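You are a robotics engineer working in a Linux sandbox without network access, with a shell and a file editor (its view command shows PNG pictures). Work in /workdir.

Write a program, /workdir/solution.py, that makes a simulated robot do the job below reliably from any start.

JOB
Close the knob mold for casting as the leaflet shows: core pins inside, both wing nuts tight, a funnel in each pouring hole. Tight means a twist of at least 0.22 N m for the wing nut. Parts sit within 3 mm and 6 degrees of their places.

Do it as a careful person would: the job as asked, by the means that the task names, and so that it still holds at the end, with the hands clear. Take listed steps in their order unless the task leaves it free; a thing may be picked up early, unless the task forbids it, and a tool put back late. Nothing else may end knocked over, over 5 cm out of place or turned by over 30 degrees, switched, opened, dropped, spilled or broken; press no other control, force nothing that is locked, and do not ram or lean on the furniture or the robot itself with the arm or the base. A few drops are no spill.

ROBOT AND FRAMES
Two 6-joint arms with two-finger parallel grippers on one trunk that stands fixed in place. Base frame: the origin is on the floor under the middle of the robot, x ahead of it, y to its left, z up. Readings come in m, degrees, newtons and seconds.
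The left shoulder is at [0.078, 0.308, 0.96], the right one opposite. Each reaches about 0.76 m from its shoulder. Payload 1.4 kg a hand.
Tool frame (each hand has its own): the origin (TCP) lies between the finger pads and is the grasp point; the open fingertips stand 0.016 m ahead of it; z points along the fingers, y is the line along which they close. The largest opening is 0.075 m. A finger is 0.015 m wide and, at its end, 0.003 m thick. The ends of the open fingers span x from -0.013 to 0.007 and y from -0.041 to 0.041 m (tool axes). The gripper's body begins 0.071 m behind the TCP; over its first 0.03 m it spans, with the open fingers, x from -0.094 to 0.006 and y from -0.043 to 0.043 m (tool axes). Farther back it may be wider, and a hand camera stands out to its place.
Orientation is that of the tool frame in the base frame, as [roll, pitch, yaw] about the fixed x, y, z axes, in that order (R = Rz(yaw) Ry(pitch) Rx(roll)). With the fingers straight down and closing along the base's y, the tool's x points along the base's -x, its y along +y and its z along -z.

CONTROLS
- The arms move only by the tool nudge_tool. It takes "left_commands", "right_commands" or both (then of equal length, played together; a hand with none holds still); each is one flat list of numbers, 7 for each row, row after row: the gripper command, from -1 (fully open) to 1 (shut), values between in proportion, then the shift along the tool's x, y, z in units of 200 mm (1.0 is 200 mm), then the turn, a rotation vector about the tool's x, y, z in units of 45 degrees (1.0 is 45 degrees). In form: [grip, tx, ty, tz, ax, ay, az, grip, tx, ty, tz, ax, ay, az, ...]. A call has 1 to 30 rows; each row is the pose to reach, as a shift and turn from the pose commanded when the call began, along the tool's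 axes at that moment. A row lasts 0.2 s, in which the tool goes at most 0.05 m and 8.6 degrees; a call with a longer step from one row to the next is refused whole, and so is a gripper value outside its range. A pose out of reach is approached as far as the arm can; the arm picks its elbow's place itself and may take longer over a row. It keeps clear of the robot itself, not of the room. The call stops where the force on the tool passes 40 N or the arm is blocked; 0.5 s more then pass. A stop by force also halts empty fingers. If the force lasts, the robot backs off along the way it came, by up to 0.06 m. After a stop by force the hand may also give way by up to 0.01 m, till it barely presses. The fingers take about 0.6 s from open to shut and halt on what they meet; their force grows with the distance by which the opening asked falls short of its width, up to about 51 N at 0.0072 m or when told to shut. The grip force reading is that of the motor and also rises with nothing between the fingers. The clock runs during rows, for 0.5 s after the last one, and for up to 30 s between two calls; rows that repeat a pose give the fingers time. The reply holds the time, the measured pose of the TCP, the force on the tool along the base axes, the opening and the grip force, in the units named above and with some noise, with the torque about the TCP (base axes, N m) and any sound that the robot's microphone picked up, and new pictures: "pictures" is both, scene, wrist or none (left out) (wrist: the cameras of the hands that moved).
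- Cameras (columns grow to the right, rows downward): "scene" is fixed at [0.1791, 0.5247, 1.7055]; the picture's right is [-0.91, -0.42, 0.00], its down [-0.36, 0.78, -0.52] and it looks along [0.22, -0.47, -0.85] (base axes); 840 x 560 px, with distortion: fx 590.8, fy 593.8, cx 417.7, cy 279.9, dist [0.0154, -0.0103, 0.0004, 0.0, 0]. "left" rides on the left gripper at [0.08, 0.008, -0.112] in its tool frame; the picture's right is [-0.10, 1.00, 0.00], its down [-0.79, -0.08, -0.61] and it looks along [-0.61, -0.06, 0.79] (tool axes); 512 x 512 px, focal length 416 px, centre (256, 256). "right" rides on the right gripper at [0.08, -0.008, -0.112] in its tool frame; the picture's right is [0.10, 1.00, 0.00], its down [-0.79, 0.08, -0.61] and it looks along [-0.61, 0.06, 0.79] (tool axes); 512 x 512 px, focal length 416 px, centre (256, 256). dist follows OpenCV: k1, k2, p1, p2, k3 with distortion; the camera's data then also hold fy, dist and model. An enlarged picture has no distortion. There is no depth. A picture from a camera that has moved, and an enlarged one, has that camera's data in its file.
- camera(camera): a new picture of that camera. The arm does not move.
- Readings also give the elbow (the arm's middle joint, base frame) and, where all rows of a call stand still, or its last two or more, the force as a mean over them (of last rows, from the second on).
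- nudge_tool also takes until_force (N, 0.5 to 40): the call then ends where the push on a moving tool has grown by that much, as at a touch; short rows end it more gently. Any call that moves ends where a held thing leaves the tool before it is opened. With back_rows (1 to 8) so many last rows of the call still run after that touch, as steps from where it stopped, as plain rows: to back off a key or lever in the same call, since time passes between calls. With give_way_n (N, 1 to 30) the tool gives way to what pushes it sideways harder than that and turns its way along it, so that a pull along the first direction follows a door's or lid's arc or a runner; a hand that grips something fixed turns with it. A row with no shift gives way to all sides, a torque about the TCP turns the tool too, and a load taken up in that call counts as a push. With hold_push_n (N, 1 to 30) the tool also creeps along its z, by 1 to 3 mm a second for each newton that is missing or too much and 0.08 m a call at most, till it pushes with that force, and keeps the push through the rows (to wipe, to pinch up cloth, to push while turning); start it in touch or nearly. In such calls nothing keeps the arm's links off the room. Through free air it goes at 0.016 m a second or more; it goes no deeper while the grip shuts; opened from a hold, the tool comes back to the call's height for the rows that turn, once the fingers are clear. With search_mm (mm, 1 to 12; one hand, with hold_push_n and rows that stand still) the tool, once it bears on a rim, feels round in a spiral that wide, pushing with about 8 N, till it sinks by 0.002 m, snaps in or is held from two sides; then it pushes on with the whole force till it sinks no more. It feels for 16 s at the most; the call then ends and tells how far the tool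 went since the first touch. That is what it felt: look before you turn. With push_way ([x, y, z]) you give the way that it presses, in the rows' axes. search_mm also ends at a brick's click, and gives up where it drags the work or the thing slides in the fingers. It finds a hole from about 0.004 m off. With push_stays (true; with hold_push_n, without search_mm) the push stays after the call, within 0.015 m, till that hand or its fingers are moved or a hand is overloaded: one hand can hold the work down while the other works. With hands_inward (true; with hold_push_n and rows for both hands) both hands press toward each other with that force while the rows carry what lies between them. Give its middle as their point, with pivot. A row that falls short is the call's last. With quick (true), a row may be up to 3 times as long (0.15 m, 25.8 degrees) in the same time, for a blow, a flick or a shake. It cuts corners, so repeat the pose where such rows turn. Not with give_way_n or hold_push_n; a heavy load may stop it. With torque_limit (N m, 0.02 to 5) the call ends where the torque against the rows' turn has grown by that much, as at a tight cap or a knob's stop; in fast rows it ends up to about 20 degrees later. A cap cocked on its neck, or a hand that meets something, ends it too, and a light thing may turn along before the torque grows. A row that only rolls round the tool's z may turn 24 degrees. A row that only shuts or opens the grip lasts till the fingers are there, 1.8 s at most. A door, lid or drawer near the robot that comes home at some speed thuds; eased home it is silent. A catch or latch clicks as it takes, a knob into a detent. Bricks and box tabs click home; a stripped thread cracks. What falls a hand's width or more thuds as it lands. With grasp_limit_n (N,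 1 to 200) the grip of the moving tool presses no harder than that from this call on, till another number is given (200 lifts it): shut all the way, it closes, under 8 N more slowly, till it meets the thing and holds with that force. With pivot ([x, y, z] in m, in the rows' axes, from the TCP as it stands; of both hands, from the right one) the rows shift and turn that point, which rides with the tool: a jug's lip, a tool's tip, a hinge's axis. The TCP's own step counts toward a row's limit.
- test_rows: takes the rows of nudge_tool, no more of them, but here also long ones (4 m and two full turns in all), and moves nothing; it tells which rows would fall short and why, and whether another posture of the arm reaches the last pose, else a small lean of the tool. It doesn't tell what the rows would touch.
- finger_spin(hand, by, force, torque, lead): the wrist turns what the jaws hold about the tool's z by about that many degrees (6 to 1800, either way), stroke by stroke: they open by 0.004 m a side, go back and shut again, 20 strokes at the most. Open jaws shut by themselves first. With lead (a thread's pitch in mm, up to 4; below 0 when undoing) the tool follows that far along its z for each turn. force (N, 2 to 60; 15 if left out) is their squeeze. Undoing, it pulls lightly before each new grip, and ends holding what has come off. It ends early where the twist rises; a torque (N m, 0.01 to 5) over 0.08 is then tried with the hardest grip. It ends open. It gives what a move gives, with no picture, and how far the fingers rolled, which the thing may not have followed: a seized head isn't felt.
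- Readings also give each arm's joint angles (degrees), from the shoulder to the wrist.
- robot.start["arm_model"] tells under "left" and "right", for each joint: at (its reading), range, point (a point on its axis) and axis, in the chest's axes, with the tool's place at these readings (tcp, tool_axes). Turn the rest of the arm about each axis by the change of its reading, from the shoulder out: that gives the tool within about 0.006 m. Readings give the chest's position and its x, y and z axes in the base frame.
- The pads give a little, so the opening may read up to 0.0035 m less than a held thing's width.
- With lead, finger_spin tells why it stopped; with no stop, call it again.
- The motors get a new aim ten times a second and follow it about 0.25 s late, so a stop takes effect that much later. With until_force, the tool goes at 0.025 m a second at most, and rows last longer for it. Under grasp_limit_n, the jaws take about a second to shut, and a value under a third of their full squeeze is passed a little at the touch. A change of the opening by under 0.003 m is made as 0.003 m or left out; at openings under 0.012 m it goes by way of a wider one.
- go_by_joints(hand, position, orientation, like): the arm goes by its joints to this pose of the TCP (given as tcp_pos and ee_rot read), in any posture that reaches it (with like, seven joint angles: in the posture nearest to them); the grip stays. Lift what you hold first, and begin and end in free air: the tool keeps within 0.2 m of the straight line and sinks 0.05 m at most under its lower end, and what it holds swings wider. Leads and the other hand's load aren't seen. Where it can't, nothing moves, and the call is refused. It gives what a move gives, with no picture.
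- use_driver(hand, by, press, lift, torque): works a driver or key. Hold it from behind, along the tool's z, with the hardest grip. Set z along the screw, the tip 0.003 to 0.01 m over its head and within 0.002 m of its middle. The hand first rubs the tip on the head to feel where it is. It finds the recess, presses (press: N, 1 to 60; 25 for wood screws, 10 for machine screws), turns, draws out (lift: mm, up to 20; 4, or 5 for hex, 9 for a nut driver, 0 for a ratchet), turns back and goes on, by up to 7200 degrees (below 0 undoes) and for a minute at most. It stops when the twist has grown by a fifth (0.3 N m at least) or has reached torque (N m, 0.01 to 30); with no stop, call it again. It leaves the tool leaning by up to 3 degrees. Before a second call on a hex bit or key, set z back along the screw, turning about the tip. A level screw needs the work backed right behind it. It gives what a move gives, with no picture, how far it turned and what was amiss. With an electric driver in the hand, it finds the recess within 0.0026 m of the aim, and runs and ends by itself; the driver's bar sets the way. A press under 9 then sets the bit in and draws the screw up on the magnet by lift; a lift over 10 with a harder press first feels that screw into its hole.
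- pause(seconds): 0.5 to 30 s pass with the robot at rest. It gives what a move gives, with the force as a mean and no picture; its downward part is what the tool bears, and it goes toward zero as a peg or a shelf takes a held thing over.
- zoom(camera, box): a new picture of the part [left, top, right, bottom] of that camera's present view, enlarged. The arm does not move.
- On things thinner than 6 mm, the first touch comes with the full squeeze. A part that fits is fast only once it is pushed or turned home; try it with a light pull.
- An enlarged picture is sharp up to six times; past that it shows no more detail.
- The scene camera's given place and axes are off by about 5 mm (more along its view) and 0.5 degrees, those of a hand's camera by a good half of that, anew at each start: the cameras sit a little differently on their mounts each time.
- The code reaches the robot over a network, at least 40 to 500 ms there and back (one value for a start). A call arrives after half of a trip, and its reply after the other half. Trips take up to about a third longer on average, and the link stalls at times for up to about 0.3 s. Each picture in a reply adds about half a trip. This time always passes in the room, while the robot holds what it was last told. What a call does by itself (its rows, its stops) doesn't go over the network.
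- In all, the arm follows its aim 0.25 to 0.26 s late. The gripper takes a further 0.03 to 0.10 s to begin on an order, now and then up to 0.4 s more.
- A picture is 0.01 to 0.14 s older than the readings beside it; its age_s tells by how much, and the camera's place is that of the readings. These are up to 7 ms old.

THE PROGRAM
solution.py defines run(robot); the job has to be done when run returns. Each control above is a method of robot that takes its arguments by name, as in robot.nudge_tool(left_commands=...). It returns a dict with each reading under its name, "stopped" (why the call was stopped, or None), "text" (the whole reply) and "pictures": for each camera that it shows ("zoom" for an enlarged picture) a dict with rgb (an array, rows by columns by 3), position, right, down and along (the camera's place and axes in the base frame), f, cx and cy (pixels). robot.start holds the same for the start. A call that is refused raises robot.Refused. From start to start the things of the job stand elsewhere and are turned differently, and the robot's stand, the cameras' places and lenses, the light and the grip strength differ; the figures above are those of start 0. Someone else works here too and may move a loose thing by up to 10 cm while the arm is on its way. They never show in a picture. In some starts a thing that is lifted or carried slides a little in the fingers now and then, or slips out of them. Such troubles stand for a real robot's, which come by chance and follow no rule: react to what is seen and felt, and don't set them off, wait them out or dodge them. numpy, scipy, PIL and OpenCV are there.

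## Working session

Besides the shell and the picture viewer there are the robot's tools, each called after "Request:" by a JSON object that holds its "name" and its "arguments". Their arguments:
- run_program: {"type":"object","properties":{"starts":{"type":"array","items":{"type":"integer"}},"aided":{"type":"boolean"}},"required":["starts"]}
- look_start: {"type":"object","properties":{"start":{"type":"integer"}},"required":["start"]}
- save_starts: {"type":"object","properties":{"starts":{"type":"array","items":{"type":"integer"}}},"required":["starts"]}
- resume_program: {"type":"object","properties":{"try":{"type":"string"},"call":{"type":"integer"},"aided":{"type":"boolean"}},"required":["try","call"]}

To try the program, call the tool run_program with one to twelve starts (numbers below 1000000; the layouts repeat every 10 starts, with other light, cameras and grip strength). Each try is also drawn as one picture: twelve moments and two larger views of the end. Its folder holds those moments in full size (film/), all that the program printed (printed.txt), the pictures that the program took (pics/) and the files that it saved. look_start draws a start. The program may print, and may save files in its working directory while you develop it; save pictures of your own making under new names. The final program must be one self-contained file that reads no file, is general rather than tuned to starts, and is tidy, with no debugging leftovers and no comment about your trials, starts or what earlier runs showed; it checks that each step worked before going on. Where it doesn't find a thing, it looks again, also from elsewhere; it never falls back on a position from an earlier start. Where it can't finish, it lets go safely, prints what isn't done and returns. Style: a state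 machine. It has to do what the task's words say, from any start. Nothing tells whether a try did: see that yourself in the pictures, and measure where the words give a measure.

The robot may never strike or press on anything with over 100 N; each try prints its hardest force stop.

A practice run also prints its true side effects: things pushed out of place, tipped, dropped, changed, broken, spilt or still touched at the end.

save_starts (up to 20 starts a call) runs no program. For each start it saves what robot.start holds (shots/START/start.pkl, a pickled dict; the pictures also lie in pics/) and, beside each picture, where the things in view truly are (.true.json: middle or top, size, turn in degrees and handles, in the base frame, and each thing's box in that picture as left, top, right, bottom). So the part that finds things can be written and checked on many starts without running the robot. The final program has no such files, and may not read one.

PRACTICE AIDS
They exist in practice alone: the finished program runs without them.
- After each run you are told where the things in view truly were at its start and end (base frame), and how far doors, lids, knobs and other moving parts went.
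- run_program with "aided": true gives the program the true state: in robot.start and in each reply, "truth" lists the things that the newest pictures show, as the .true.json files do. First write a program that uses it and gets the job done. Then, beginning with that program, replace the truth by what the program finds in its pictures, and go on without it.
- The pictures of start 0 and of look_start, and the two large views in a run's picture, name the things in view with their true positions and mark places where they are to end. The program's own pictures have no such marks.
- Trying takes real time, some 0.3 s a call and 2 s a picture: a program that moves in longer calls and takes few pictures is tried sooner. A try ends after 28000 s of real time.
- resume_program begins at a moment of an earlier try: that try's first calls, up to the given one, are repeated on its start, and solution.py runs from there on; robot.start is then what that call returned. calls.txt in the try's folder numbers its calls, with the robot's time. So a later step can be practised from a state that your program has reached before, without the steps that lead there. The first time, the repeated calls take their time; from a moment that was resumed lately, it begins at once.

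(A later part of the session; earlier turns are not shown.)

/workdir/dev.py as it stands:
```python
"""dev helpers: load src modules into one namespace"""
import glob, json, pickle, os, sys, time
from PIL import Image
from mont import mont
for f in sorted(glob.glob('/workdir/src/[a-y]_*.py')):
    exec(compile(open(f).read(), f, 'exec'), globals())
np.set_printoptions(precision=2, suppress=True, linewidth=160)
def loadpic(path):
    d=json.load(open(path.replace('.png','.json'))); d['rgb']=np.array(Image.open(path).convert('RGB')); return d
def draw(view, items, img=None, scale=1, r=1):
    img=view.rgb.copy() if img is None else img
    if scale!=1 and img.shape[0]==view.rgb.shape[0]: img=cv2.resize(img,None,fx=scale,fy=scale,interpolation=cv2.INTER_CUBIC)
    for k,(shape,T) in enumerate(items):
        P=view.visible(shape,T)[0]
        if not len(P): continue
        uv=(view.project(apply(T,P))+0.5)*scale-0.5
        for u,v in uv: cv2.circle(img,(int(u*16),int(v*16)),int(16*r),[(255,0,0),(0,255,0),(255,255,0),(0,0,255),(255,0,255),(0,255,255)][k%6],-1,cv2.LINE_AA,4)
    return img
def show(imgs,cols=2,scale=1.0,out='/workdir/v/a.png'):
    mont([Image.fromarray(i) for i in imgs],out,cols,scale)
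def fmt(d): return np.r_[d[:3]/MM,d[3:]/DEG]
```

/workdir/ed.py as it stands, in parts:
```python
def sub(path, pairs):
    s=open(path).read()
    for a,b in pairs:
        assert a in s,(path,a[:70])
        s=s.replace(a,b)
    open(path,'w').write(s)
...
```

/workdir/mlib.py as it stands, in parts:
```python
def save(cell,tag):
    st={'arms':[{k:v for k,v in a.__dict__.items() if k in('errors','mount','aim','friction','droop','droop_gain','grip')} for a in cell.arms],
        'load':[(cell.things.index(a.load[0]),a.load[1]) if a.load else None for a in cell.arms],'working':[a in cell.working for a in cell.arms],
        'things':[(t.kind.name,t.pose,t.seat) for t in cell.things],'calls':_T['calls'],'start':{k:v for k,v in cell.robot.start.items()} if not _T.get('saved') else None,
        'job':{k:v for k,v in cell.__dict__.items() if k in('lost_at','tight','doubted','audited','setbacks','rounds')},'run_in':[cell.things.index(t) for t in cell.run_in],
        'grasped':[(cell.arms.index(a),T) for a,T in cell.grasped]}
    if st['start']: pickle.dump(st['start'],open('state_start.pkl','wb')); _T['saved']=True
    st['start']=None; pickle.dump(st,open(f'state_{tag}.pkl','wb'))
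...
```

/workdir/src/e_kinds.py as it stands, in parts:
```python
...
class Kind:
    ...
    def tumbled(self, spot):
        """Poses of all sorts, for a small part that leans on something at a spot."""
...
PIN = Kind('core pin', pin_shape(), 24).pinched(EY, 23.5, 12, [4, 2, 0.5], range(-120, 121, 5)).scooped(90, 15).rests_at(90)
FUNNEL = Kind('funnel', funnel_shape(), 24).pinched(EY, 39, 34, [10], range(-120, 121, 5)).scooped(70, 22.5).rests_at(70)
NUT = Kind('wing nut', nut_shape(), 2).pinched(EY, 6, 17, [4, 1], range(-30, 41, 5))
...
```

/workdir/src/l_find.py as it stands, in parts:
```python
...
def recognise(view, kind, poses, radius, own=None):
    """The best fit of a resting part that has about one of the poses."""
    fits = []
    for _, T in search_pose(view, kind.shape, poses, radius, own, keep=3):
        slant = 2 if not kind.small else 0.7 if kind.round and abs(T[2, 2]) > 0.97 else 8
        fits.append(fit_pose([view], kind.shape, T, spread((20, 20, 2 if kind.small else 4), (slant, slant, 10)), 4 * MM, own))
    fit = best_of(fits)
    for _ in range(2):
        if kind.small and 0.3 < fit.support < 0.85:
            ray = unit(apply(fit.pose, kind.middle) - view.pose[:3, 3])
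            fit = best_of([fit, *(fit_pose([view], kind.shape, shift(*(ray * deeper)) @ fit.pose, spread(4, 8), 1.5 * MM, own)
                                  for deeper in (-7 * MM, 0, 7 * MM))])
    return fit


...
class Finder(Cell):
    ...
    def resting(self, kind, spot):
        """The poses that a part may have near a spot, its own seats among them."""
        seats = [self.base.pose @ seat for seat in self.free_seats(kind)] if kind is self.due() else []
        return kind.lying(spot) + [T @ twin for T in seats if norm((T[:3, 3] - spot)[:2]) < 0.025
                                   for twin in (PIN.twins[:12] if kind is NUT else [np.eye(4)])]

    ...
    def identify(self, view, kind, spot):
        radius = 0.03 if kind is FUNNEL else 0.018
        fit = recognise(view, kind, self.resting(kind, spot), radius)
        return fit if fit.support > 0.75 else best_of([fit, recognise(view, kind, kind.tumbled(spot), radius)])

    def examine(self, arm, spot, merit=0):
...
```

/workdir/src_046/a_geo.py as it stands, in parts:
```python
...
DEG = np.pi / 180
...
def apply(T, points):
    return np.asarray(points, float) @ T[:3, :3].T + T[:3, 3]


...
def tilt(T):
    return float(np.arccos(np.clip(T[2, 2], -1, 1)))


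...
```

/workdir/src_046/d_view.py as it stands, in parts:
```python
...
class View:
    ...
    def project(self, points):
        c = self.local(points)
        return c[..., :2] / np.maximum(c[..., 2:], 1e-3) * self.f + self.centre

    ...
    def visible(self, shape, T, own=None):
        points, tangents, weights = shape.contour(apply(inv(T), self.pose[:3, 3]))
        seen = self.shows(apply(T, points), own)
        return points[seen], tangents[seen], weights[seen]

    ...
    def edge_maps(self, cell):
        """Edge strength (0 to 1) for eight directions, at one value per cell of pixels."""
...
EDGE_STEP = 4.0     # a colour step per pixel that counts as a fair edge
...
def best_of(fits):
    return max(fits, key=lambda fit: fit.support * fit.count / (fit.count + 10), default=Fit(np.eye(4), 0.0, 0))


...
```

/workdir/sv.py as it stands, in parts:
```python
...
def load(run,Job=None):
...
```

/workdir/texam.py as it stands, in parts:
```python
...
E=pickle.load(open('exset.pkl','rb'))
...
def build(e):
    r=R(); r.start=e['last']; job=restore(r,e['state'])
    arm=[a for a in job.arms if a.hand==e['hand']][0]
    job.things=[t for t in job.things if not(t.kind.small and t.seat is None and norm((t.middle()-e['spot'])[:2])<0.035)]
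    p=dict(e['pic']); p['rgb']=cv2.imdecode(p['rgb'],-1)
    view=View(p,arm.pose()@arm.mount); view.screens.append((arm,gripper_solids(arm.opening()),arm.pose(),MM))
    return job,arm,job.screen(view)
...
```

```bash
cd /workdir; cat src/f_kin.py; sed -n '/^def fit_pose/,$p' src/d_view.py; cat tplan.py; cat texam.py
```

```text
# ---------------------------------------------------------------- arm kinematics

class Chain:
    """The six joints of one arm, in radians and in the base frame."""

    USED = [0, 1, 3, 4, 5, 6]
    LEAST_BEND = 22 * DEG       # the arm doesn't follow its aim well with a straighter elbow

    def __init__(self, start, hand):
        model = start['arm_model'][hand]
        chest = frame(np.array(start['chest axes'], float).T, start['chest position'])
        self.at = np.array(model['at'])[self.USED] * DEG
        self.range = np.array(model['range'])[self.USED] * DEG
        self.points = apply(chest, np.array(model['point'])[self.USED])
        self.axes = unit(np.array(model['axis'])[self.USED] @ chest[:3, :3].T)
        self.twists = np.zeros((6, 4, 4))
        self.twists[:, :3, :3] = np.cross(np.eye(3), self.axes[:, None])
        self.twists[:, :3, 3] = np.cross(self.points, self.axes)
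        U, _, V = np.linalg.svd(np.array(model['tool_axes'], float).T)
        self.tool = chest @ frame(U @ V, model['tcp'])
        foot, shoulder, elbow, wrist = self.points[:4]
        self.foot = np.array([foot[0], foot[1], shoulder[2]])
        self.lead = norm((shoulder - foot)[:2])
        self.upper, self.fore = norm(elbow - shoulder), norm(wrist - elbow)
        cross = self.points[4] + self.axes[4] * np.dot(self.points[5] - self.points[4], self.axes[4])
        self.neck = norm(cross - wrist)
        self.cross = apply(inv(self.tool), cross)
        self.signs = np.array([np.sign(self.axes[0][2]), 1, 1, 1, 0, -np.sign(self.axes[5] @ self.tool[:3, 2])])
        self.signs[4] = np.sign(self.axes[4] @ np.cross(self.tool[:3, 2], self.axes[3]))
        self.zero = np.zeros(6)
        self.zero = wrap(self.at - self.solve(self.tool))
        self.limits = self.range.T + ((4 * DEG,), (-4 * DEG,))
        self.limits[0, 2] = self.zero[2] + self.LEAST_BEND

    def links(self, q):
        """How each joint's link has moved from where the model has it."""
        angle = (q - self.at)[..., None, None]
        turns = np.eye(4) + np.sin(angle) * self.twists + (1 - np.cos(angle)) * (self.twists @ self.twists)
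        return list(accumulate(np.moveaxis(turns, -3, 0), np.matmul))

    def pose(self, q):
        return self.links(q)[-1] @ self.tool

    def solve(self, T, least_bend=0.0):
        """Joint angles (elbow up) for tool poses; toward a pose out of reach the elbow keeps a least bend."""
        x, z = T[..., :3, 0], T[..., :3, 2]
        cross = T[..., :3, :3] @ self.cross + T[..., :3, 3] - self.foot
        bearing = np.arctan2(cross[..., 1], cross[..., 0])
        out = np.stack([np.cos(bearing), np.sin(bearing), 0 * bearing], -1)
        side = np.cross(EZ, out)
        lean = np.arcsin(np.clip((z * side).sum(-1), -1, 1))
        dip = np.arctan2((z * out).sum(-1), z[..., 2]) % (2 * np.pi)
        r = (cross * out).sum(-1) - self.neck * np.sin(dip) - self.lead
        h = cross[..., 2] - self.neck * np.cos(dip)
        fold = (r * r + h * h - self.upper ** 2 - self.fore ** 2) / (2 * self.upper * self.fore)
        bend = np.arccos(np.clip(fold, -1, np.cos(least_bend)))
        lift = np.arctan2(r, h) - np.arctan2(self.fore * np.sin(bend), self.upper + self.fore * np.cos(bend))
        back = unit(np.cross(side, z))
        roll = np.arctan2((np.cross(x, back) * z).sum(-1), (x * back).sum(-1))
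        return np.stack([bearing, lift, bend, dip - lift - bend, lean, roll], -1) * self.signs + self.zero

    def room(self, q):
        """How far (radians) the tightest joint is from its limit; a straight elbow counts as a limit."""
        room = np.minimum(q - self.range[:, 0], self.range[:, 1] - q).min(-1)
        return np.minimum(room, q[..., 2] - self.zero[2] - self.LEAST_BEND - DEG)

    def clearance(self, q, T):
        """How far the hand's camera, heel and tips stay from the middle line of the arm's own foot and upper arm."""
        bearing, lift = np.moveaxis(((q - self.zero) * self.signs)[..., :2], -1, 0)
        upper = np.stack([np.sin(lift) * np.cos(bearing), np.sin(lift) * np.sin(bearing), np.cos(lift)], -1)
        gaps = []
        for point in ((0.08, 0, -0.112), (-0.08, 0, -0.085), (0, 0, 0)):
            p = T[..., :3, :3] @ point + T[..., :3, 3] - self.foot
            for way, length in ((upper, self.upper), (-EZ, 0.1)):
                along = np.clip((p * way).sum(-1, keepdims=True), 0, length)
                gaps.append(np.linalg.norm(p - along * way, axis=-1))
        return np.min(gaps, axis=0)

    def headroom(self, q, opening):
        """How far the fingers and the gripper's body stay from the zone that the robot keeps clear round its stand."""
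        points = [(x * MM, side * (opening / 2 + thick * MM), z * MM, 1)
                  for z, *ends, thick in FINGER_CUTS for x in ends for side in (-1, 1)]
        world = points @ np.swapaxes(self.pose(q), -1, -2)
        return np.maximum(world[..., 0] - STAND_X - 10 * MM, world[..., 2] - STAND_Z - 28 * MM).min(-1)

    def jacobian(self, q):
        links = np.array(self.links(q))
        T, axes = links[-1] @ self.tool, np.einsum('nij,nj->ni', links[:, :3, :3], self.axes)
        points = np.einsum('nij,nj->ni', links[:, :3, :3], self.points) + links[:, :3, 3]
        return np.vstack([np.cross(axes, T[:3, 3] - points).T, axes.T])
def fit_pose(views, shape, start, prior, reach=3 * MM, own=None, expected=None):
    """Move a shape from its start until its lines lie on the pictures' edges."""
    T = start
    expected = start if expected is None else expected
    for stage in (1, 1, 0.7, 0.5, 0.35, 0.25, 0.15, 0, 0):
        rows = []
        for view in views:
            pixels = float(np.clip(stage * reach * view.scale(T[:3, 3]), 2.5, 60))
            miss, slope, weights, strength = edge_terms(view, shape, T, pixels, own)
            rows.append((miss, slope, weights, strength, np.full(len(miss), pixels)))
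        miss, slope, weights, strength, pixels = (np.concatenate(column) for column in zip(*rows))
        if len(miss) < 8:
            return Fit(T, 0.0, len(miss))
        step = np.zeros(6)
        noise = np.maximum(0.3 * pixels, 1.0)
        for _ in range(3):
            left = (miss - slope @ step) / np.maximum(0.3 * pixels, 0.6)
            w = weights * strength ** 2 / (strength ** 2 + EDGE_STEP ** 2) / (1 + left ** 2) ** 2 / noise ** 2
            information = slope.T @ (slope * w[:, None])
            step = np.linalg.solve(information + prior, slope.T @ (w * miss) + prior @ gap(expected, T))
        T = moved(T, step)
    found = (np.abs(miss - slope @ step) < 1.3) & (strength > 0.6 * EDGE_STEP)
    return Fit(T, float(weights[found].sum() / weights.sum()), len(miss))


def search_pose(view, shape, poses, radius, own=None, level=True, keep=1):
    """The best of some poses, each slid about by up to a radius (on a level, or across the view)."""
    scale = view.scale(poses[0][:3, 3])
    cell = int(np.clip(round(radius * scale / 18), 2, 6))
    span = int(np.clip(radius * scale / cell, 1, 40))
    maps = np.pad(view.edge_maps(cell), ((0, 0), (span, span), (span, span)), constant_values=0.1)
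    windows = np.lib.stride_tricks.sliding_window_view(maps, (2 * span + 1,) * 2, axis=(1, 2))
    dv, du = np.mgrid[-span:span + 1, -span:span + 1]
    favour = 1 - 0.1 * (du ** 2 + dv ** 2) / span ** 2
    results = []
    for T in poses:
        points, tangents, weights = shape.contour(apply(inv(T), view.pose[:3, 3]))
        every = len(points) // 250 + 1
        world, tangents, weights = apply(T, points[::every]), tangents[::every], weights[::every]
        seen = view.shows(world, own)
        if seen.sum() < 12:
            continue
        full = 0.7 * weights[seen].sum() + 0.3 * weights.sum() + 5
        world, weights = world[seen], weights[seen]
        pixels, normals = view.normals(world, tangents[seen] @ T[:3, :3].T)
        u, v = np.minimum((pixels + 0.5) // cell, np.array(windows.shape[2:0:-1]) - 1).astype(int).T
        way = np.round(np.arctan2(normals[:, 1], normals[:, 0]) * 8 / np.pi).astype(int) % 8
        score = np.tensordot(weights, windows[way, v, u], 1) / full * favour
        best = np.unravel_index(score.argmax(), score.shape)
        middle = world.mean(0)
        pixel = view.project(middle) + cell * np.array([du[best], dv[best]])
        if level:
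            there = view.on_level(pixel, middle[2])
        else:
            there = view.pose[:3, 3] + unit(view.ray(pixel)) * norm(middle - view.pose[:3, 3])
        results.append((float(score[best]), shift(*(there - middle)) @ T))
    return sorted(results, key=lambda result: -result[0])[:keep]
from lay2 import *
from multiprocessing import Pool
def one(i):
    t0=time.time(); cell=ideal(i,None,Job); s='%d:'%i
    for n in range(40):
        k=cell.due()
        if not k: break
        wanted=cell.hemmed_in() or cell.loose(k); t1=time.time()
        l=cell.plan_taking(wanted) or cell.plan_taking(cell.blocking(wanted))
        if not l:
            t=wanted[0]; p=plan_push(cell.arms,cell.relief(t),cell.relief(),t)
            if p: s+=' PUSH %s %s/%.0f[%.0fs]'%(t.kind.name[-4:],(gap(p[2],p[1])[:2]/MM).round(),180-tilt(p[1])/DEG,time.time()-t1); t.pose=shift(*gap(p[2],p[1])[:2]*0.8)@t.pose; continue
            if t.kind is not k: cell.cleared.add(t); s+=' nostage'; continue
            s+=' %s FAIL;'%k.name[-6:]; t.seat=cell.free_seats(k)[0]; t.pose=cell.base.pose@t.seat; continue
        t=l.thing; g=l.grasp.pose
        s+=' %s %s%.0f/%.0f>%.0f%s%s%s'%(t.kind.name.replace(' mold half','')[-4:],l.arm.hand[0],l.cost*(-1 if l.grasp.rough else 1),180-tilt(l.start@g)/DEG,180-tilt(l.end@g)/DEG,'' if t.kind.small or abs(g[1,1])>.999 else '(y%.0fr%.0f)'%(np.arcsin(g[0,1])/DEG,np.arcsin(g[2,1])/DEG),'[%.0fs]'%(time.time()-t1) if time.time()-t1>8 else '',';' if l.final else '')
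        if l.final:
            t.seat=min(cell.free_seats(k),key=lambda S:norm(gap(cell.base.pose@S,l.end)[:2]))
            if k is NUT: t.seat=raised(t.seat,-0.0075)
            t.pose=cell.base.pose@t.seat
        else:
            t.pose=l.end if tilt(l.end)>40*DEG else frame(levelled(l.end)[:3,:3],(*l.end[:2,3],MAT_Z))
            if t.kind is NUT and tilt(l.end)>40*DEG: t.pose=shift(*t.middle()[:2],MAT_Z)@turn(EZ,heading(l.end[:3,2])+np.pi/2)@NUT.grounded(117)
    return s+' %.0fs'%(time.time()-t0)
cv2.setNumThreads(1)
with Pool(2) as p:
    for s in p.imap(one,[int(i) for i in (sys.argv[1] if len(sys.argv)>1 else '0123456789')]): print(s,flush=True)
import os; os.environ['OMP_NUM_THREADS']='1'
import pickle,sys,time,numpy as np,cv2
import solution as S
from solution import *
from multiprocessing import Pool
cv2.setNumThreads(1)
E=pickle.load(open('exset.pkl','rb'))
class R: pass
NAME={NUT:'wing nut',PIN:'core pin',FUNNEL:'small funnel'}
def build(e):
    r=R(); r.start=e['last']; job=restore(r,e['state'])
    arm=[a for a in job.arms if a.hand==e['hand']][0]
    job.things=[t for t in job.things if not(t.kind.small and t.seat is None and norm((t.middle()-e['spot'])[:2])<0.035)]
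    p=dict(e['pic']); p['rgb']=cv2.imdecode(p['rgb'],-1)
    view=View(p,arm.pose()@arm.mount); view.screens.append((arm,gripper_solids(arm.opening()),arm.pose(),MM))
    return job,arm,job.screen(view)
def one(i):
    e=E[i]; job,arm,view=build(e); out=[]
    for kind in KINDS:
        t=time.time(); fit=job.identify(view,kind,e['spot']) if hasattr(job,'identify') else recognise(view,kind,job.resting(kind,e['spot']),0.03 if kind is FUNNEL else 0.018)
        mid=apply(fit.pose,kind.middle)
        near=[x for x in e['truth'] if x['name']==NAME[kind] and norm(np.array(x['centre'])[:2]-e['spot'][:2])<0.022]
        hit=any(x['name']==NAME[kind] and norm(np.array(x['centre'])[:2]-mid[:2])<0.026 for x in e['truth'])
        other=[x['name'][-3:] for x in e['truth'] if norm(np.array(x['centre'])[:2]-mid[:2])<0.025]
        out.append(dict(i=i,kind=kind.name,near=bool(near),hit=hit,support=fit.support,seen=share_seen(view,kind,fit),count=fit.count,pose=fit.pose,other=other,time=time.time()-t,likely=fit.count>0 and colour_share(view,kind,fit.pose,PINK)<0.6))
    return out
def report(O):
    for kind in KINDS:
        o=[x for x in O if x['kind']==kind.name and x['seen']>0.5 and x['likely']]
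        f=lambda x:'%d:%.2f'%(x['i'],x['support'])
        print(kind.name,'time %.2f'%np.mean([x['time'] for x in O if x['kind']==kind.name]))
        pos=sorted([x for x in o if x['hit']],key=lambda x:x['support'])
        print('  true ',len(pos),' '.join(map(f,pos[:16])),'median %.2f'%np.median([x['support'] for x in pos]))
        print('  missed',' '.join(f(x) for x in o if x['near'] and not x['hit']))
        print('  false',' '.join(f(x)+''.join(x['other'])+'/'+E[x['i']]['run'][-2:] for x in sorted([x for x in o if not x['hit']],key=lambda x:-x['support'])[:14]))
KINDS=[k for k in (FUNNEL,NUT,PIN) if len(sys.argv)<2 or k.name[0] in sys.argv[1]]
if __name__=='__main__':
    idx=pickle.load(open('exkeep.pkl','rb'))
    with Pool(2) as p: O=sum(p.map(one,idx,2),[])
    pickle.dump(O,open('texam.pkl','wb')); print(len(idx)); report(O)
```

```bash
cd /workdir; cat > t.py <<'EOF'
import texam
from texam import *
from PIL import Image, ImageDraw
O=pickle.load(open('texam.pkl','rb'))
sel=[(685,PIN),(892,PIN),(670,PIN),(722,PIN),(715,PIN),(19,NUT),(633,NUT),(297,NUT),(339,NUT),(331,NUT),(99,NUT),(832,NUT)]
ims=[]
for i,k in sel:
    x=[o for o in O if o['i']==i and o['kind']==k.name][0]
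    job,arm,view=build(E[i]); img=view.rgb.copy()
    W=apply(x['pose'],view.visible(k.shape,x['pose'])[0])
    for u,v in view.project(W): cv2.circle(img,(int(u),int(v)),1,(255,0,0),-1)
    im=Image.fromarray(img).resize((330,330)); ImageDraw.Draw(im).text((3,3),'%d %s %.2f seen %.1f n %d tilt %.0f'%(i,k.name,x['support'],x['seen'],x['count'],tilt(x['pose'])/DEG),fill=(255,255,0)); ims.append(im)
    print(i,E[i]['run'],(E[i]['spot']*1000).round(),(apply(x['pose'],k.middle)*1000).round())
M=Image.new('RGB',(330*4,330*3))
for n,im in enumerate(ims): M.paste(im,(330*(n%4),330*(n//4)))
M.save('v/a.png')
EOF
OMP_NUM_THREADS=1 python3 t.py
```

```text
685 runs/044_start67 [394. 325. 751.] [394. 325. 763.]
892 runs/046_start77 [393. 324. 751.] [393. 324. 763.]
670 runs/044_start66 [313. 330. 762.] [325. 331. 767.]
722 runs/046_start70 [359. 144. 751.] [359. 143. 751.]
715 runs/046_start70 [361. 138. 751.] [361. 141. 765.]
19 runs/044_start61 [409.  88. 751.] [401.  90. 760.]
633 runs/044_start65 [380.  17. 751.] [381.  27. 770.]
297 runs/044_start65 [367.  15. 751.] [366.  14. 766.]
339 runs/044_start65 [364.  52. 740.] [367.  45. 745.]
331 runs/044_start65 [360.  16. 740.] [356.  27. 741.]
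99 runs/044_start64 [452. 111. 833.] [483. 123. 843.]
832 runs/046_start75 [370.  17. 751.] [369.   9. 787.]
```

View /workdir/v/a.png

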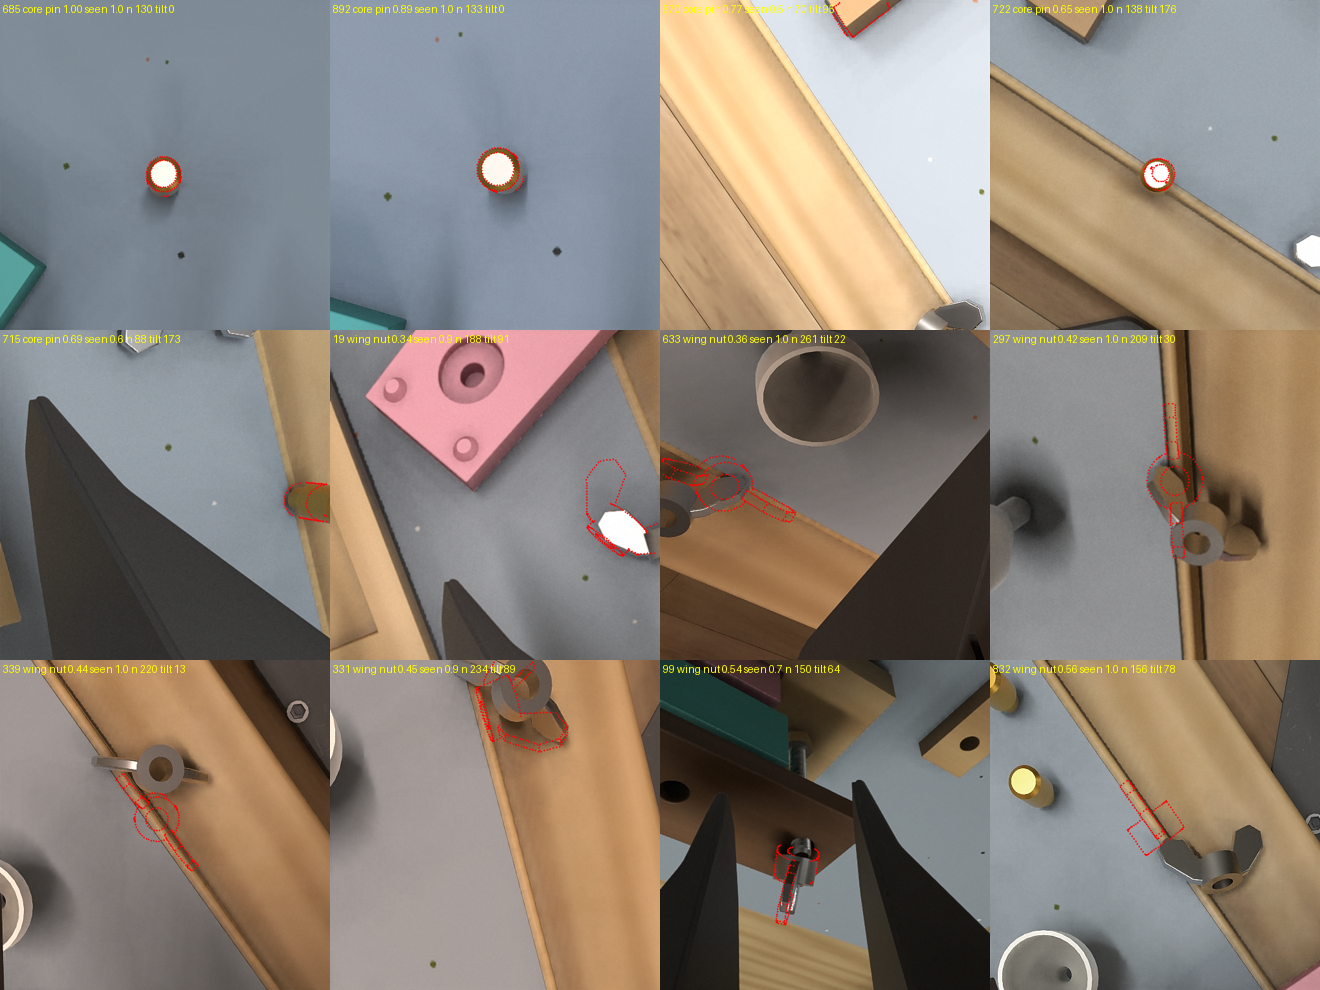

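```bash
cd /workdir; sed -n '1,/^def fit_pose/p' src/d_view.py; python3 - <<'EOF'
import pickle
L=pickle.load(open('layouts.pkl','rb'))
for i in range(10):
    print(i,[(e['name'][-3:],[round(c*1000) for c in e['centre']],round(e['tilt'])) for e in L[i] if 'nut' in e['name'] or 'funnel' in e['name'] or 'pin' in e['name'][-3:]])
EOF
```

```text
# ---------------------------------------------------------------- pictures and edge fitting

def camera_pose(picture):
    return frame(np.column_stack([picture[axis] for axis in ('right', 'down', 'along')]), picture['position'])


class View:
    """One picture, the pose of its camera, and the things known to stand in the way."""

    def __init__(self, picture, pose):
        self.rgb = np.ascontiguousarray(picture['rgb'][..., :3])
        self.f = np.array([picture['f'], picture.get('fy', picture['f'])], float)
        self.centre = np.array([picture['cx'], picture['cy']], float) - 0.5
        if picture.get('dist') is not None:
            K = np.array([[self.f[0], 0, self.centre[0]], [0, self.f[1], self.centre[1]], [0, 0, 1]])
            self.rgb = cv2.undistort(self.rgb, K, np.array(picture['dist'], float))
        self.pose = pose
        self.size = np.array(self.rgb.shape[1::-1])
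        self.screens = []
        self.smooth = cv2.GaussianBlur(self.rgb.astype(np.float32), (0, 0), 0.8)
        self._maps = {}

    def carry(self, T):
        """Move the camera, and all that is in its way, by T."""
        self.pose = T @ self.pose
        self.screens = [(name, shape, T @ pose, grow) for name, shape, pose, grow in self.screens]

    def local(self, points):
        return (np.asarray(points, float) - self.pose[:3, 3]) @ self.pose[:3, :3]

    def project(self, points):
        c = self.local(points)
        return c[..., :2] / np.maximum(c[..., 2:], 1e-3) * self.f + self.centre

    def ray(self, pixels):
        flat = (np.asarray(pixels, float) - self.centre) / self.f
        return np.concatenate([flat, np.ones_like(flat[..., :1])], -1) @ self.pose[:3, :3].T

    def on_level(self, pixels, z):
        ray = self.ray(pixels)
        return self.pose[:3, 3] + ray * (z - self.pose[2, 3]) / np.minimum(ray[..., 2:], -1e-3)

    def scale(self, point):
        """Pixels to the metre at a point."""
        return self.f[0] / max(self.local(point)[2], 0.02)

    def shows(self, points, own=None, border=3):
        """Which points lie in the picture with no known thing (but their own) in front of them."""
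        pixels = self.project(points)
        seen = ((pixels > border) & (pixels < self.size - 1 - border)).all(1) & (self.local(points)[:, 2] > 0.02)
        for name, shape, T, grow in self.screens:
            if name != own and seen.any():
                back = inv(T)
                seen[seen] = ~shape.hides(apply(back, self.pose[:3, 3]), apply(back, points[seen]), grow)
        return seen

    def visible(self, shape, T, own=None):
        points, tangents, weights = shape.contour(apply(inv(T), self.pose[:3, 3]))
        seen = self.shows(apply(T, points), own)
        return points[seen], tangents[seen], weights[seen]

    def normals(self, points, tangents):
        """The pixels of points on lines, and the lines' normals in the picture."""
        pixels = self.project(points)
        along = unit(self.project(points + 0.1 * MM * tangents) - pixels)
        return pixels, np.stack([-along[..., 1], along[..., 0]], -1)

    def sample(self, pixels):
        pixels = pixels.astype(np.float32)
        return cv2.remap(self.smooth, pixels[..., 0], pixels[..., 1], cv2.INTER_LINEAR, borderMode=cv2.BORDER_REPLICATE)

    def steps(self, pixels, normals, reach):
        """How sharply the colour changes at each pixel's distance along the normals."""
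        offsets = np.arange(-reach - 1, reach + 2, dtype=float)
        across = np.c_[normals[:, 1], -normals[:, 0]]
        line = pixels[:, None] + offsets[None, :, None] * normals[:, None]
        colour = sum(self.sample(line + side * across[:, None]) for side in (-1.5, 0, 1.5)) / 3
        change = (colour[:, 2:] - colour[:, :-2]) / 2
        level = colour[:, 1:-1].mean(-1)
        return np.linalg.norm(change, axis=-1) * np.sqrt(128 / (level + 20))

    def edges_near(self, pixels, normals, reach):
        """For each pixel, the distance along its normal to the likeliest edge, and that edge's strength."""
        span = int(np.ceil(reach)) + 1
        strength = self.steps(pixels, normals, span)
        left, middle, right = strength[:, :-2], strength[:, 1:-1], strength[:, 2:]
        offsets = np.arange(-span + 1, span)
        merit = np.where((middle >= left) & (middle > right), middle / (middle + 2 * EDGE_STEP), 0)
        best = (merit * np.exp(-0.5 * (offsets / (0.8 * reach)) ** 2)).argmax(1)
        rows = np.arange(len(pixels))
        a, b, c = left[rows, best], middle[rows, best], right[rows, best]
        found = merit[rows, best] > 0
        fine = np.where(found, 0.5 * (a - c) / np.minimum(a - 2 * b + c, -1e-6), 0)
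        return offsets[best] + fine, np.where(found, b, 0)

    def edge_maps(self, cell):
        """Edge strength (0 to 1) for eight directions, at one value per cell of pixels."""
        if cell not in self._maps:
            small = cv2.resize(self.smooth, None, fx=1 / cell, fy=1 / cell, interpolation=cv2.INTER_AREA)
            gain = np.sqrt(128 / (small.mean(-1) + 20)) / 8
            gx, gy = cv2.Sobel(small, -1, 1, 0), cv2.Sobel(small, -1, 0, 1)
            across = np.float32([np.linalg.norm(gx * np.cos(a) + gy * np.sin(a), axis=-1) * gain
                                 for a in np.arange(8) * np.pi / 8])
            strength = np.maximum(across - np.roll(across, 4, 0), 0)
            self._maps[cell] = np.array([cv2.GaussianBlur(s / (s + 2 * EDGE_STEP), (0, 0), 0.6) for s in strength])
        return self._maps[cell]


EDGE_STEP = 4.0     # a colour step per pixel that counts as a fair edge


def edge_terms(view, shape, T, reach, own=None):
    """Misses (pixels) of the shape's lines at T, their slopes against a step of T, weights and strengths."""
    points, tangents, weights = view.visible(shape, T, own)
    if len(points) < 4:
        return np.zeros(0), np.zeros((0, 6)), np.zeros(0), np.zeros(0)
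    world = apply(T, points)
    pixels, normals = view.normals(world, tangents @ T[:3, :3].T)
    miss, strength = view.edges_near(pixels, normals, reach)
    c = view.local(world)
    scaled = normals * view.f
    slope = np.c_[scaled / c[:, 2:], -(scaled * c[:, :2]).sum(1) / c[:, 2] ** 2] @ view.pose[:3, :3].T
    return miss, np.c_[slope, np.cross(world - T[:3, 3], slope)], weights, strength


def spread(position, angle, axes=None):
    """A prior on a pose, from standard deviations in mm and degrees along the given axes."""
    sigma = np.r_[np.broadcast_to(position, 3) * MM, np.broadcast_to(angle, 3) * DEG]
    B = np.kron(np.eye(2), np.eye(3) if axes is None else axes)
    return B @ np.diag(sigma ** -2.0) @ B.T


class Fit:
    """A pose fitted to edges, the share of its lines that were found, and how many points of them are in view."""

    def __init__(self, pose, support, count):
        self.pose, self.support, self.count = pose, support, count


def best_of(fits):
    return max(fits, key=lambda fit: fit.support * fit.count / (fit.count + 10), default=Fit(np.eye(4), 0.0, 0))


def fit_pose(views, shape, start, prior, reach=3 * MM, own=None, expected=None):
0 [('pin', [377, 130, 766], 0), ('nel', [414, -204, 773], 0), ('pin', [623, 17, 766], 0), ('nel', [368, -277, 762], 0), ('nut', [401, 58, 759], 90), ('nut', [572, 176, 759], 90)]
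1 [('pin', [643, 129, 766], 0), ('nel', [363, -295, 762], 0), ('pin', [560, 239, 766], 0), ('nel', [538, -286, 773], 0), ('nut', [402, -235, 759], 90), ('nut', [384, 92, 759], 90)]
2 [('pin', [507, 290, 766], 0), ('nel', [363, 100, 762], 0), ('pin', [383, -14, 766], 0), ('nel', [568, -176, 773], 0), ('nut', [389, -72, 759], 90), ('nut', [380, -139, 759], 90)]
3 [('pin', [315, 77, 766], 0), ('nel', [472, -176, 773], 0), ('pin', [309, 18, 766], 0), ('nel', [332, -265, 752], 70), ('nut', [323, 154, 759], 90), ('nut', [610, 69, 751], 0)]
4 [('pin', [557, 330, 766], 0), ('nel', [380, -288, 773], 0), ('pin', [419, 311, 766], 0), ('nel', [394, -28, 773], 0), ('nut', [344, 48, 759], 90), ('nut', [570, 3, 759], 90)]
5 [('pin', [396, -68, 766], 0), ('nel', [394, -245, 773], 0), ('pin', [406, -31, 766], 0), ('nel', [439, 32, 773], 0), ('nut', [648, -23, 759], 90), ('nut', [365, 29, 751], 109)]
6 [('pin', [530, 483, 766], 0), ('nel', [444, -63, 773], 0), ('pin', [454, 501, 766], 0), ('nel', [410, -135, 773], 0), ('nut', [329, 154, 759], 90), ('nut', [267, 209, 750], 81)]
7 [('pin', [417, 311, 766], 0), ('nel', [387, -221, 773], 0), ('pin', [242, 130, 766], 0), ('nel', [216, 28, 762], 0), ('nut', [304, -131, 759], 90), ('nut', [271, 84, 759], 90)]
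8 [('pin', [574, 347, 746], 90), ('nel', [552, 12, 762], 0), ('pin', [467, 223, 766], 0), ('nel', [553, -75, 762], 0), ('nut', [336, 2, 759], 90), ('nut', [419, -50, 759], 90)]
9 [('pin', [504, -31, 766], 0), ('nel', [385, -130, 773], 0), ('pin', [507, 148, 766], 0), ('nel', [249, -256, 752], 70), ('nut', [437, -122, 759], 90), ('nut', [341, 8, 759], 90)]
```

```bash
cd /workdir; cat > t.py <<'EOF'
from ed import *
sub('src/d_view.py',[
('''        return self._maps[cell]


EDGE_STEP''','''        return self._maps[cell]

    def short_edges(self, cell, longest):
        """The edge maps with all straight edges faded that are longer than so many pixels."""
        maps, half = self.edge_maps(cell), int(longest / cell / 2) + 1
        straight = np.zeros_like(maps)
        for way, aside in product(range(8), (-3, -1, 1, 3)):
            angle = (way + aside / 8) * np.pi / 8
            end = np.round(half * np.array([-np.sin(angle), np.cos(angle)])).astype(int)
            line = cv2.line(np.zeros((2 * half + 1,) * 2, np.uint8), (half - end).tolist(), (half + end).tolist(), 1)
            straight[way] = np.maximum(straight[way], cv2.morphologyEx(cv2.dilate(maps[way], None), cv2.MORPH_OPEN, line))
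        return maps - 0.8 * np.minimum(maps, straight)


EDGE_STEP'''),
('''    maps = np.pad(view.edge_maps(cell), ((0, 0), (span, span), (span, span)), constant_values=0.1)
''','''    maps = view.short_edges(cell, longest * scale) if longest else view.edge_maps(cell)
    maps = np.pad(maps, ((0, 0), (span, span), (span, span)), constant_values=0.1)
'''),
('def search_pose(view, shape, poses, radius, own=None, level=True, keep=1):','def search_pose(view, shape, poses, radius, own=None, level=True, keep=1, longest=None):'),
])
sub('src/l_find.py',[
('search_pose(view, kind.shape, poses, radius, own, keep=3):','search_pose(view, kind.shape, poses, radius, own, keep=3, longest=0.045 * kind.small):'),
('''        if kind.small and 0.3 < fit.support < 0.85:
''','''        if 0.3 < fit.support < 0.85:
'''),
('''        radius = 0.03 if kind is FUNNEL else 0.018
        fit = recognise(view, kind, self.resting(kind, spot), radius)
        return fit if fit.support > 0.75 else best_of([fit, recognise(view, kind, kind.tumbled(spot), radius)])
''','''        """The best fit of a small part near a spot; it may lean on something."""
        fit = recognise(view, kind, self.resting(kind, spot), 0.028)
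        return fit if fit.support > 0.8 else best_of([fit, recognise(view, kind, kind.tumbled(spot), 0.028)])
'''),
])
EOF
python3 t.py && ./mk.sh main.py && cat > t.py <<'EOF'
import texam
from texam import *
from PIL import Image, ImageDraw
sel=[(670,PIN),(722,PIN),(715,PIN),(19,NUT),(633,NUT),(297,NUT),(339,NUT),(331,NUT),(99,NUT),(832,NUT),(92,NUT),(679,NUT)]
ims=[]
for i,k in sel:
    job,arm,view=build(E[i]); img=view.rgb.copy(); t=time.time()
    fit=job.identify(view,k,E[i]['spot'])
    W=apply(fit.pose,view.visible(k.shape,fit.pose)[0])
    for u,v in view.project(W): cv2.circle(img,(int(u),int(v)),1,(255,0,0),-1)
    im=Image.fromarray(img).resize((330,330)); ImageDraw.Draw(im).text((3,3),'%d %s %.2f tilt %.0f'%(i,k.name,fit.support,tilt(fit.pose)/DEG),fill=(255,0,0)); ims.append(im)
    print(i,'%.2f %.1fs'%(fit.support,time.time()-t),(apply(fit.pose,k.middle)*1000).round(),round(tilt(fit.pose)/DEG))
M=Image.new('RGB',(330*4,330*3))
for n,im in enumerate(ims): M.paste(im,(330*(n%4),330*(n//4)))
M.save('v/a.png')
EOF
OMP_NUM_THREADS=1 python3 t.py
```

```text
670 0.87 0.8s [323. 338. 761.] 91
722 0.66 3.2s [359. 143. 750.] 176
715 0.75 2.7s [359. 143. 753.] 20
19 0.90 7.5s [388.  96. 741.] 88
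633 0.95 1.1s [413.  22. 746.] 115
297 0.82 9.0s [363.  31. 754.] 162
339 0.77 9.1s [354.  32. 764.] 5
331 0.41 7.9s [359.  33. 756.] 96
99 0.93 10.3s [488. 125. 844.] 33
832 0.78 8.4s [356.  31. 743.] 109
92 0.89 9.2s [483. 124. 844.] 35
679 0.58 7.7s [ 300. -125.  758.] 99
```

View /workdir/v/a.png

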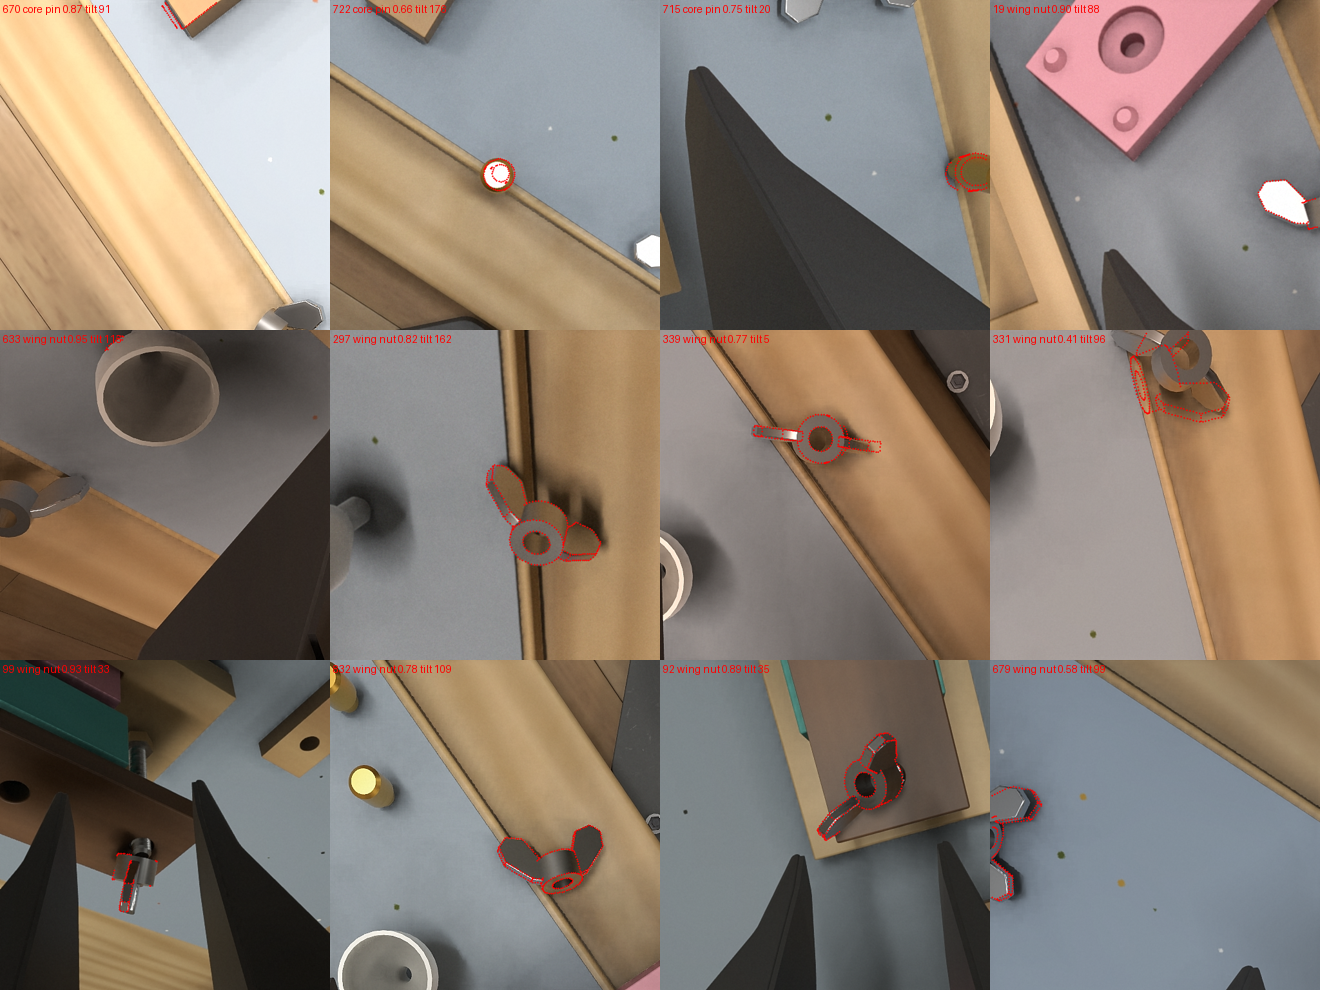

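```bash
cd /workdir; sed -n '/^def board_shape/,/^def [a-z_]*(/p' src/c_parts.py; sed -n '/^def plate_shape/,/^def [a-z_]*(/p' src/c_parts.py; sed -n '/^FINGER_CUTS/,$p' src/c_parts.py; cat lay2.py; python3 - <<'EOF'
import pickle
L=pickle.load(open('layouts.pkl','rb'))
for i in range(10):
    print(i,[(e['name'][:9],[round(c*1000) for c in e['centre']],round(e['yaw']),round(e['tilt'])) for e in L[i] if 'plate' in e['name'] or 'half' in e['name'] or 'base' in e['name']])
EOF
```

```text
def board_shape():
    """The work board with its two racks and the plate's rests; the origin is the middle of its mat."""
    shape = Shape(5).solid([(x, y, z) for x in (-160, 160) for y in (-330, 330) for z in (-11, 0)])
    mat = [(-159, -329), (159, -329), (159, 329), (-159, 329)]
    for a, b in zip(mat, mat[1:] + mat[:1]):
        shape.line((*a, 0), (*b, 0), EZ, EZ)
    shape.spacing = 3
    shape.box(110, 35, 0, 18.5, -65, -270).ring(-30, -270, 18.5, 5.8).ring(-100, -270, 18.5, 5.8)
    shape.box(100, 28, 0, 10.5, -80, 160).ring(-50, 160, 10.5, 4.8).ring(-110, 160, 10.5, 4.8)
    return shape.box(70, 10, 0, 10, 100, -135, foot=0).box(70, 10, 0, 10, 100, -245, foot=0)


def leaflet_shape():
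def plate_shape():
    shape = Shape(3).box(200, 50, 0, PLATE_TOP)
    for x in (-1, 1):
        shape.ring(x * CAVITY_X, 0, PLATE_TOP, 5.8).ring(x * STUD_X, 0, PLATE_TOP, 4.9)
    return shape


def pin_shape():
FINGER_CUTS = [(16, -6, 6, 3), (0, -19, 7, 4.6), (-16, -33, 8.2, 6.3), (-44, -58, 9, 17.5), (-66, -94, 9, 25)]


def gripper_solids(opening):
    """The fingers, from their cuts (z, least x, most x, thickness), and the gripper's body."""
    shape = Shape()
    half = opening / MM / 2
    for side in (-1, 1):
        for cuts in zip(FINGER_CUTS, FINGER_CUTS[1:]):
            shape.solid([(x, side * (half + y), z) for z, *ends, thick in cuts for x in ends for y in (0, thick)])
    wide = max(48, half + 25)
    return shape.solid([(x, y, z) for x in (-94, 8) for y in (-wide, wide) for z in (-64, -100)])


@lru_cache(maxsize=64)
def gripper_points(opening):
    """Points on the skin of the fingers, the gripper, its camera and the wrist."""
    half = opening / MM / 2
    points = []
    depths, least, most, thick = np.array(FINGER_CUTS[::-1], float).T
    for z in (15, 10, 4, -3, -10, -18, -26, -34, -42, -50, -58, -66):
        a, b, t = (np.interp(z, depths, column) for column in (least, most, thick))
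        points += [(x, side * (half + y), z) for x in np.linspace(a, b, int((b - a) / 8) + 2)
                   for y in (0, t) for side in (-1, 1)]
    for xs, ys, zs in (((-94, 8), (-50, 50), (-66, -102)), ((-78, -10), (-34, 34), (-102, -215)),
                       ((8, 66), (-12, 12), (-106, -145)), ((66, 98), (-22, 22), (-98, -132))):
        grid = np.stack(np.meshgrid(*(np.linspace(a, b, int(abs(b - a) / 11) + 2) for a, b in (xs, ys, zs))), -1)
        skin = np.ones(grid.shape[:3], bool)
        skin[1:-1, 1:-1, 1:] = False
        points += list(grid[skin])
    return np.array(points) * MM
from sv import *
import dev, sv
dev.note=lambda *w:None
LF={0:(.244,-.12,6),1:(.24,-.09,4),2:(.222,-.06,-3),3:(.236,-.01,2),4:(.228,-.05,-4),5:(.186,.02,1),6:(.244,-.03,5),7:(.212,-.1,7),8:(.216,.06,0),9:(.194,.09,-2)}
def ideal(i,upto=None,cls=None):
    cell,views,true=load(RUNS[i],cls or Fitter)
    for a in cell.arms: a.errors=np.zeros(12)
    L=LAY[i]; lf=LF[i]
    b=[e for e in L if 'base' in e['name']][0]['centre']; cell.base.pose=shift(b[0],b[1],MAT_Z)@turn(EZ,np.pi/2); cell.place_board(shift(b[0]+.01,b[1]))
    cell.leaflet.pose=cell.board.pose@shift(lf[0],lf[1],TABLE_Z-MAT_Z)@turn(EZ,lf[2]*DEG)
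    cell.things+=[thing_of(e) for e in L if e['name'] in KN and 'base' not in e['name']]
    for k in PARTS[:PARTS.index(upto) if upto else 0]:
        for t in [t for t in cell.things if t.kind is k]:
            t.seat=cell.free_seats(k)[0]; t.seat=raised(t.seat,-0.0075*(k is NUT)); t.pose=cell.base.pose@t.seat
    return cell
0 [('pink mold', [387, -32, 765], -30, 0), ('teal mold', [666, 273, 765], 137, 0), ('clamp pla', [635, -155, 766], -90, 0), ('clamp bas', [525, 35, 795], -90, 0)]
1 [('pink mold', [404, 1, 765], 25, 0), ('teal mold', [665, 45, 765], -144, 0), ('clamp pla', [635, -155, 766], -90, 0), ('clamp bas', [525, 35, 795], -90, 0)]
2 [('pink mold', [411, 344, 765], 24, 0), ('teal mold', [641, 76, 765], -86, 0), ('clamp pla', [635, -105, 766], -90, 0), ('clamp bas', [525, 85, 795], -90, 0)]
3 [('pink mold', [308, 387, 765], -128, 0), ('teal mold', [496, 318, 765], 50, 0), ('clamp pla', [535, -105, 766], -90, 0), ('clamp bas', [425, 85, 795], -90, 0)]
4 [('pink mold', [508, 240, 765], 98, 0), ('teal mold', [631, 214, 765], -88, 0), ('clamp pla', [585, -155, 766], -90, 0), ('clamp bas', [475, 35, 795], -90, 0)]
5 [('pink mold', [388, 114, 765], 0, 0), ('teal mold', [455, 315, 765], -128, 0), ('clamp pla', [635, -155, 766], -90, 0), ('clamp bas', [525, 35, 795], -90, 0)]
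6 [('pink mold', [458, 388, 765], 126, 0), ('teal mold', [573, 245, 765], 73, 0), ('clamp pla', [535, -5, 766], -90, 0), ('clamp bas', [425, 185, 795], -90, 0)]
7 [('pink mold', [245, 315, 765], 51, 0), ('teal mold', [507, 372, 765], -13, 0), ('clamp pla', [485, -105, 766], -90, 0), ('clamp bas', [375, 85, 795], -90, 0)]
8 [('pink mold', [284, 476, 765], -120, 0), ('teal mold', [425, 409, 765], 177, 0), ('clamp pla', [485, -5, 766], -90, 0), ('clamp bas', [375, 185, 795], -90, 0)]
9 [('pink mold', [416, 362, 765], -178, 0), ('teal mold', [568, 155, 765], 90, 0), ('clamp pla', [535, -155, 766], -90, 0), ('clamp bas', [425, 35, 795], -90, 0)]
```

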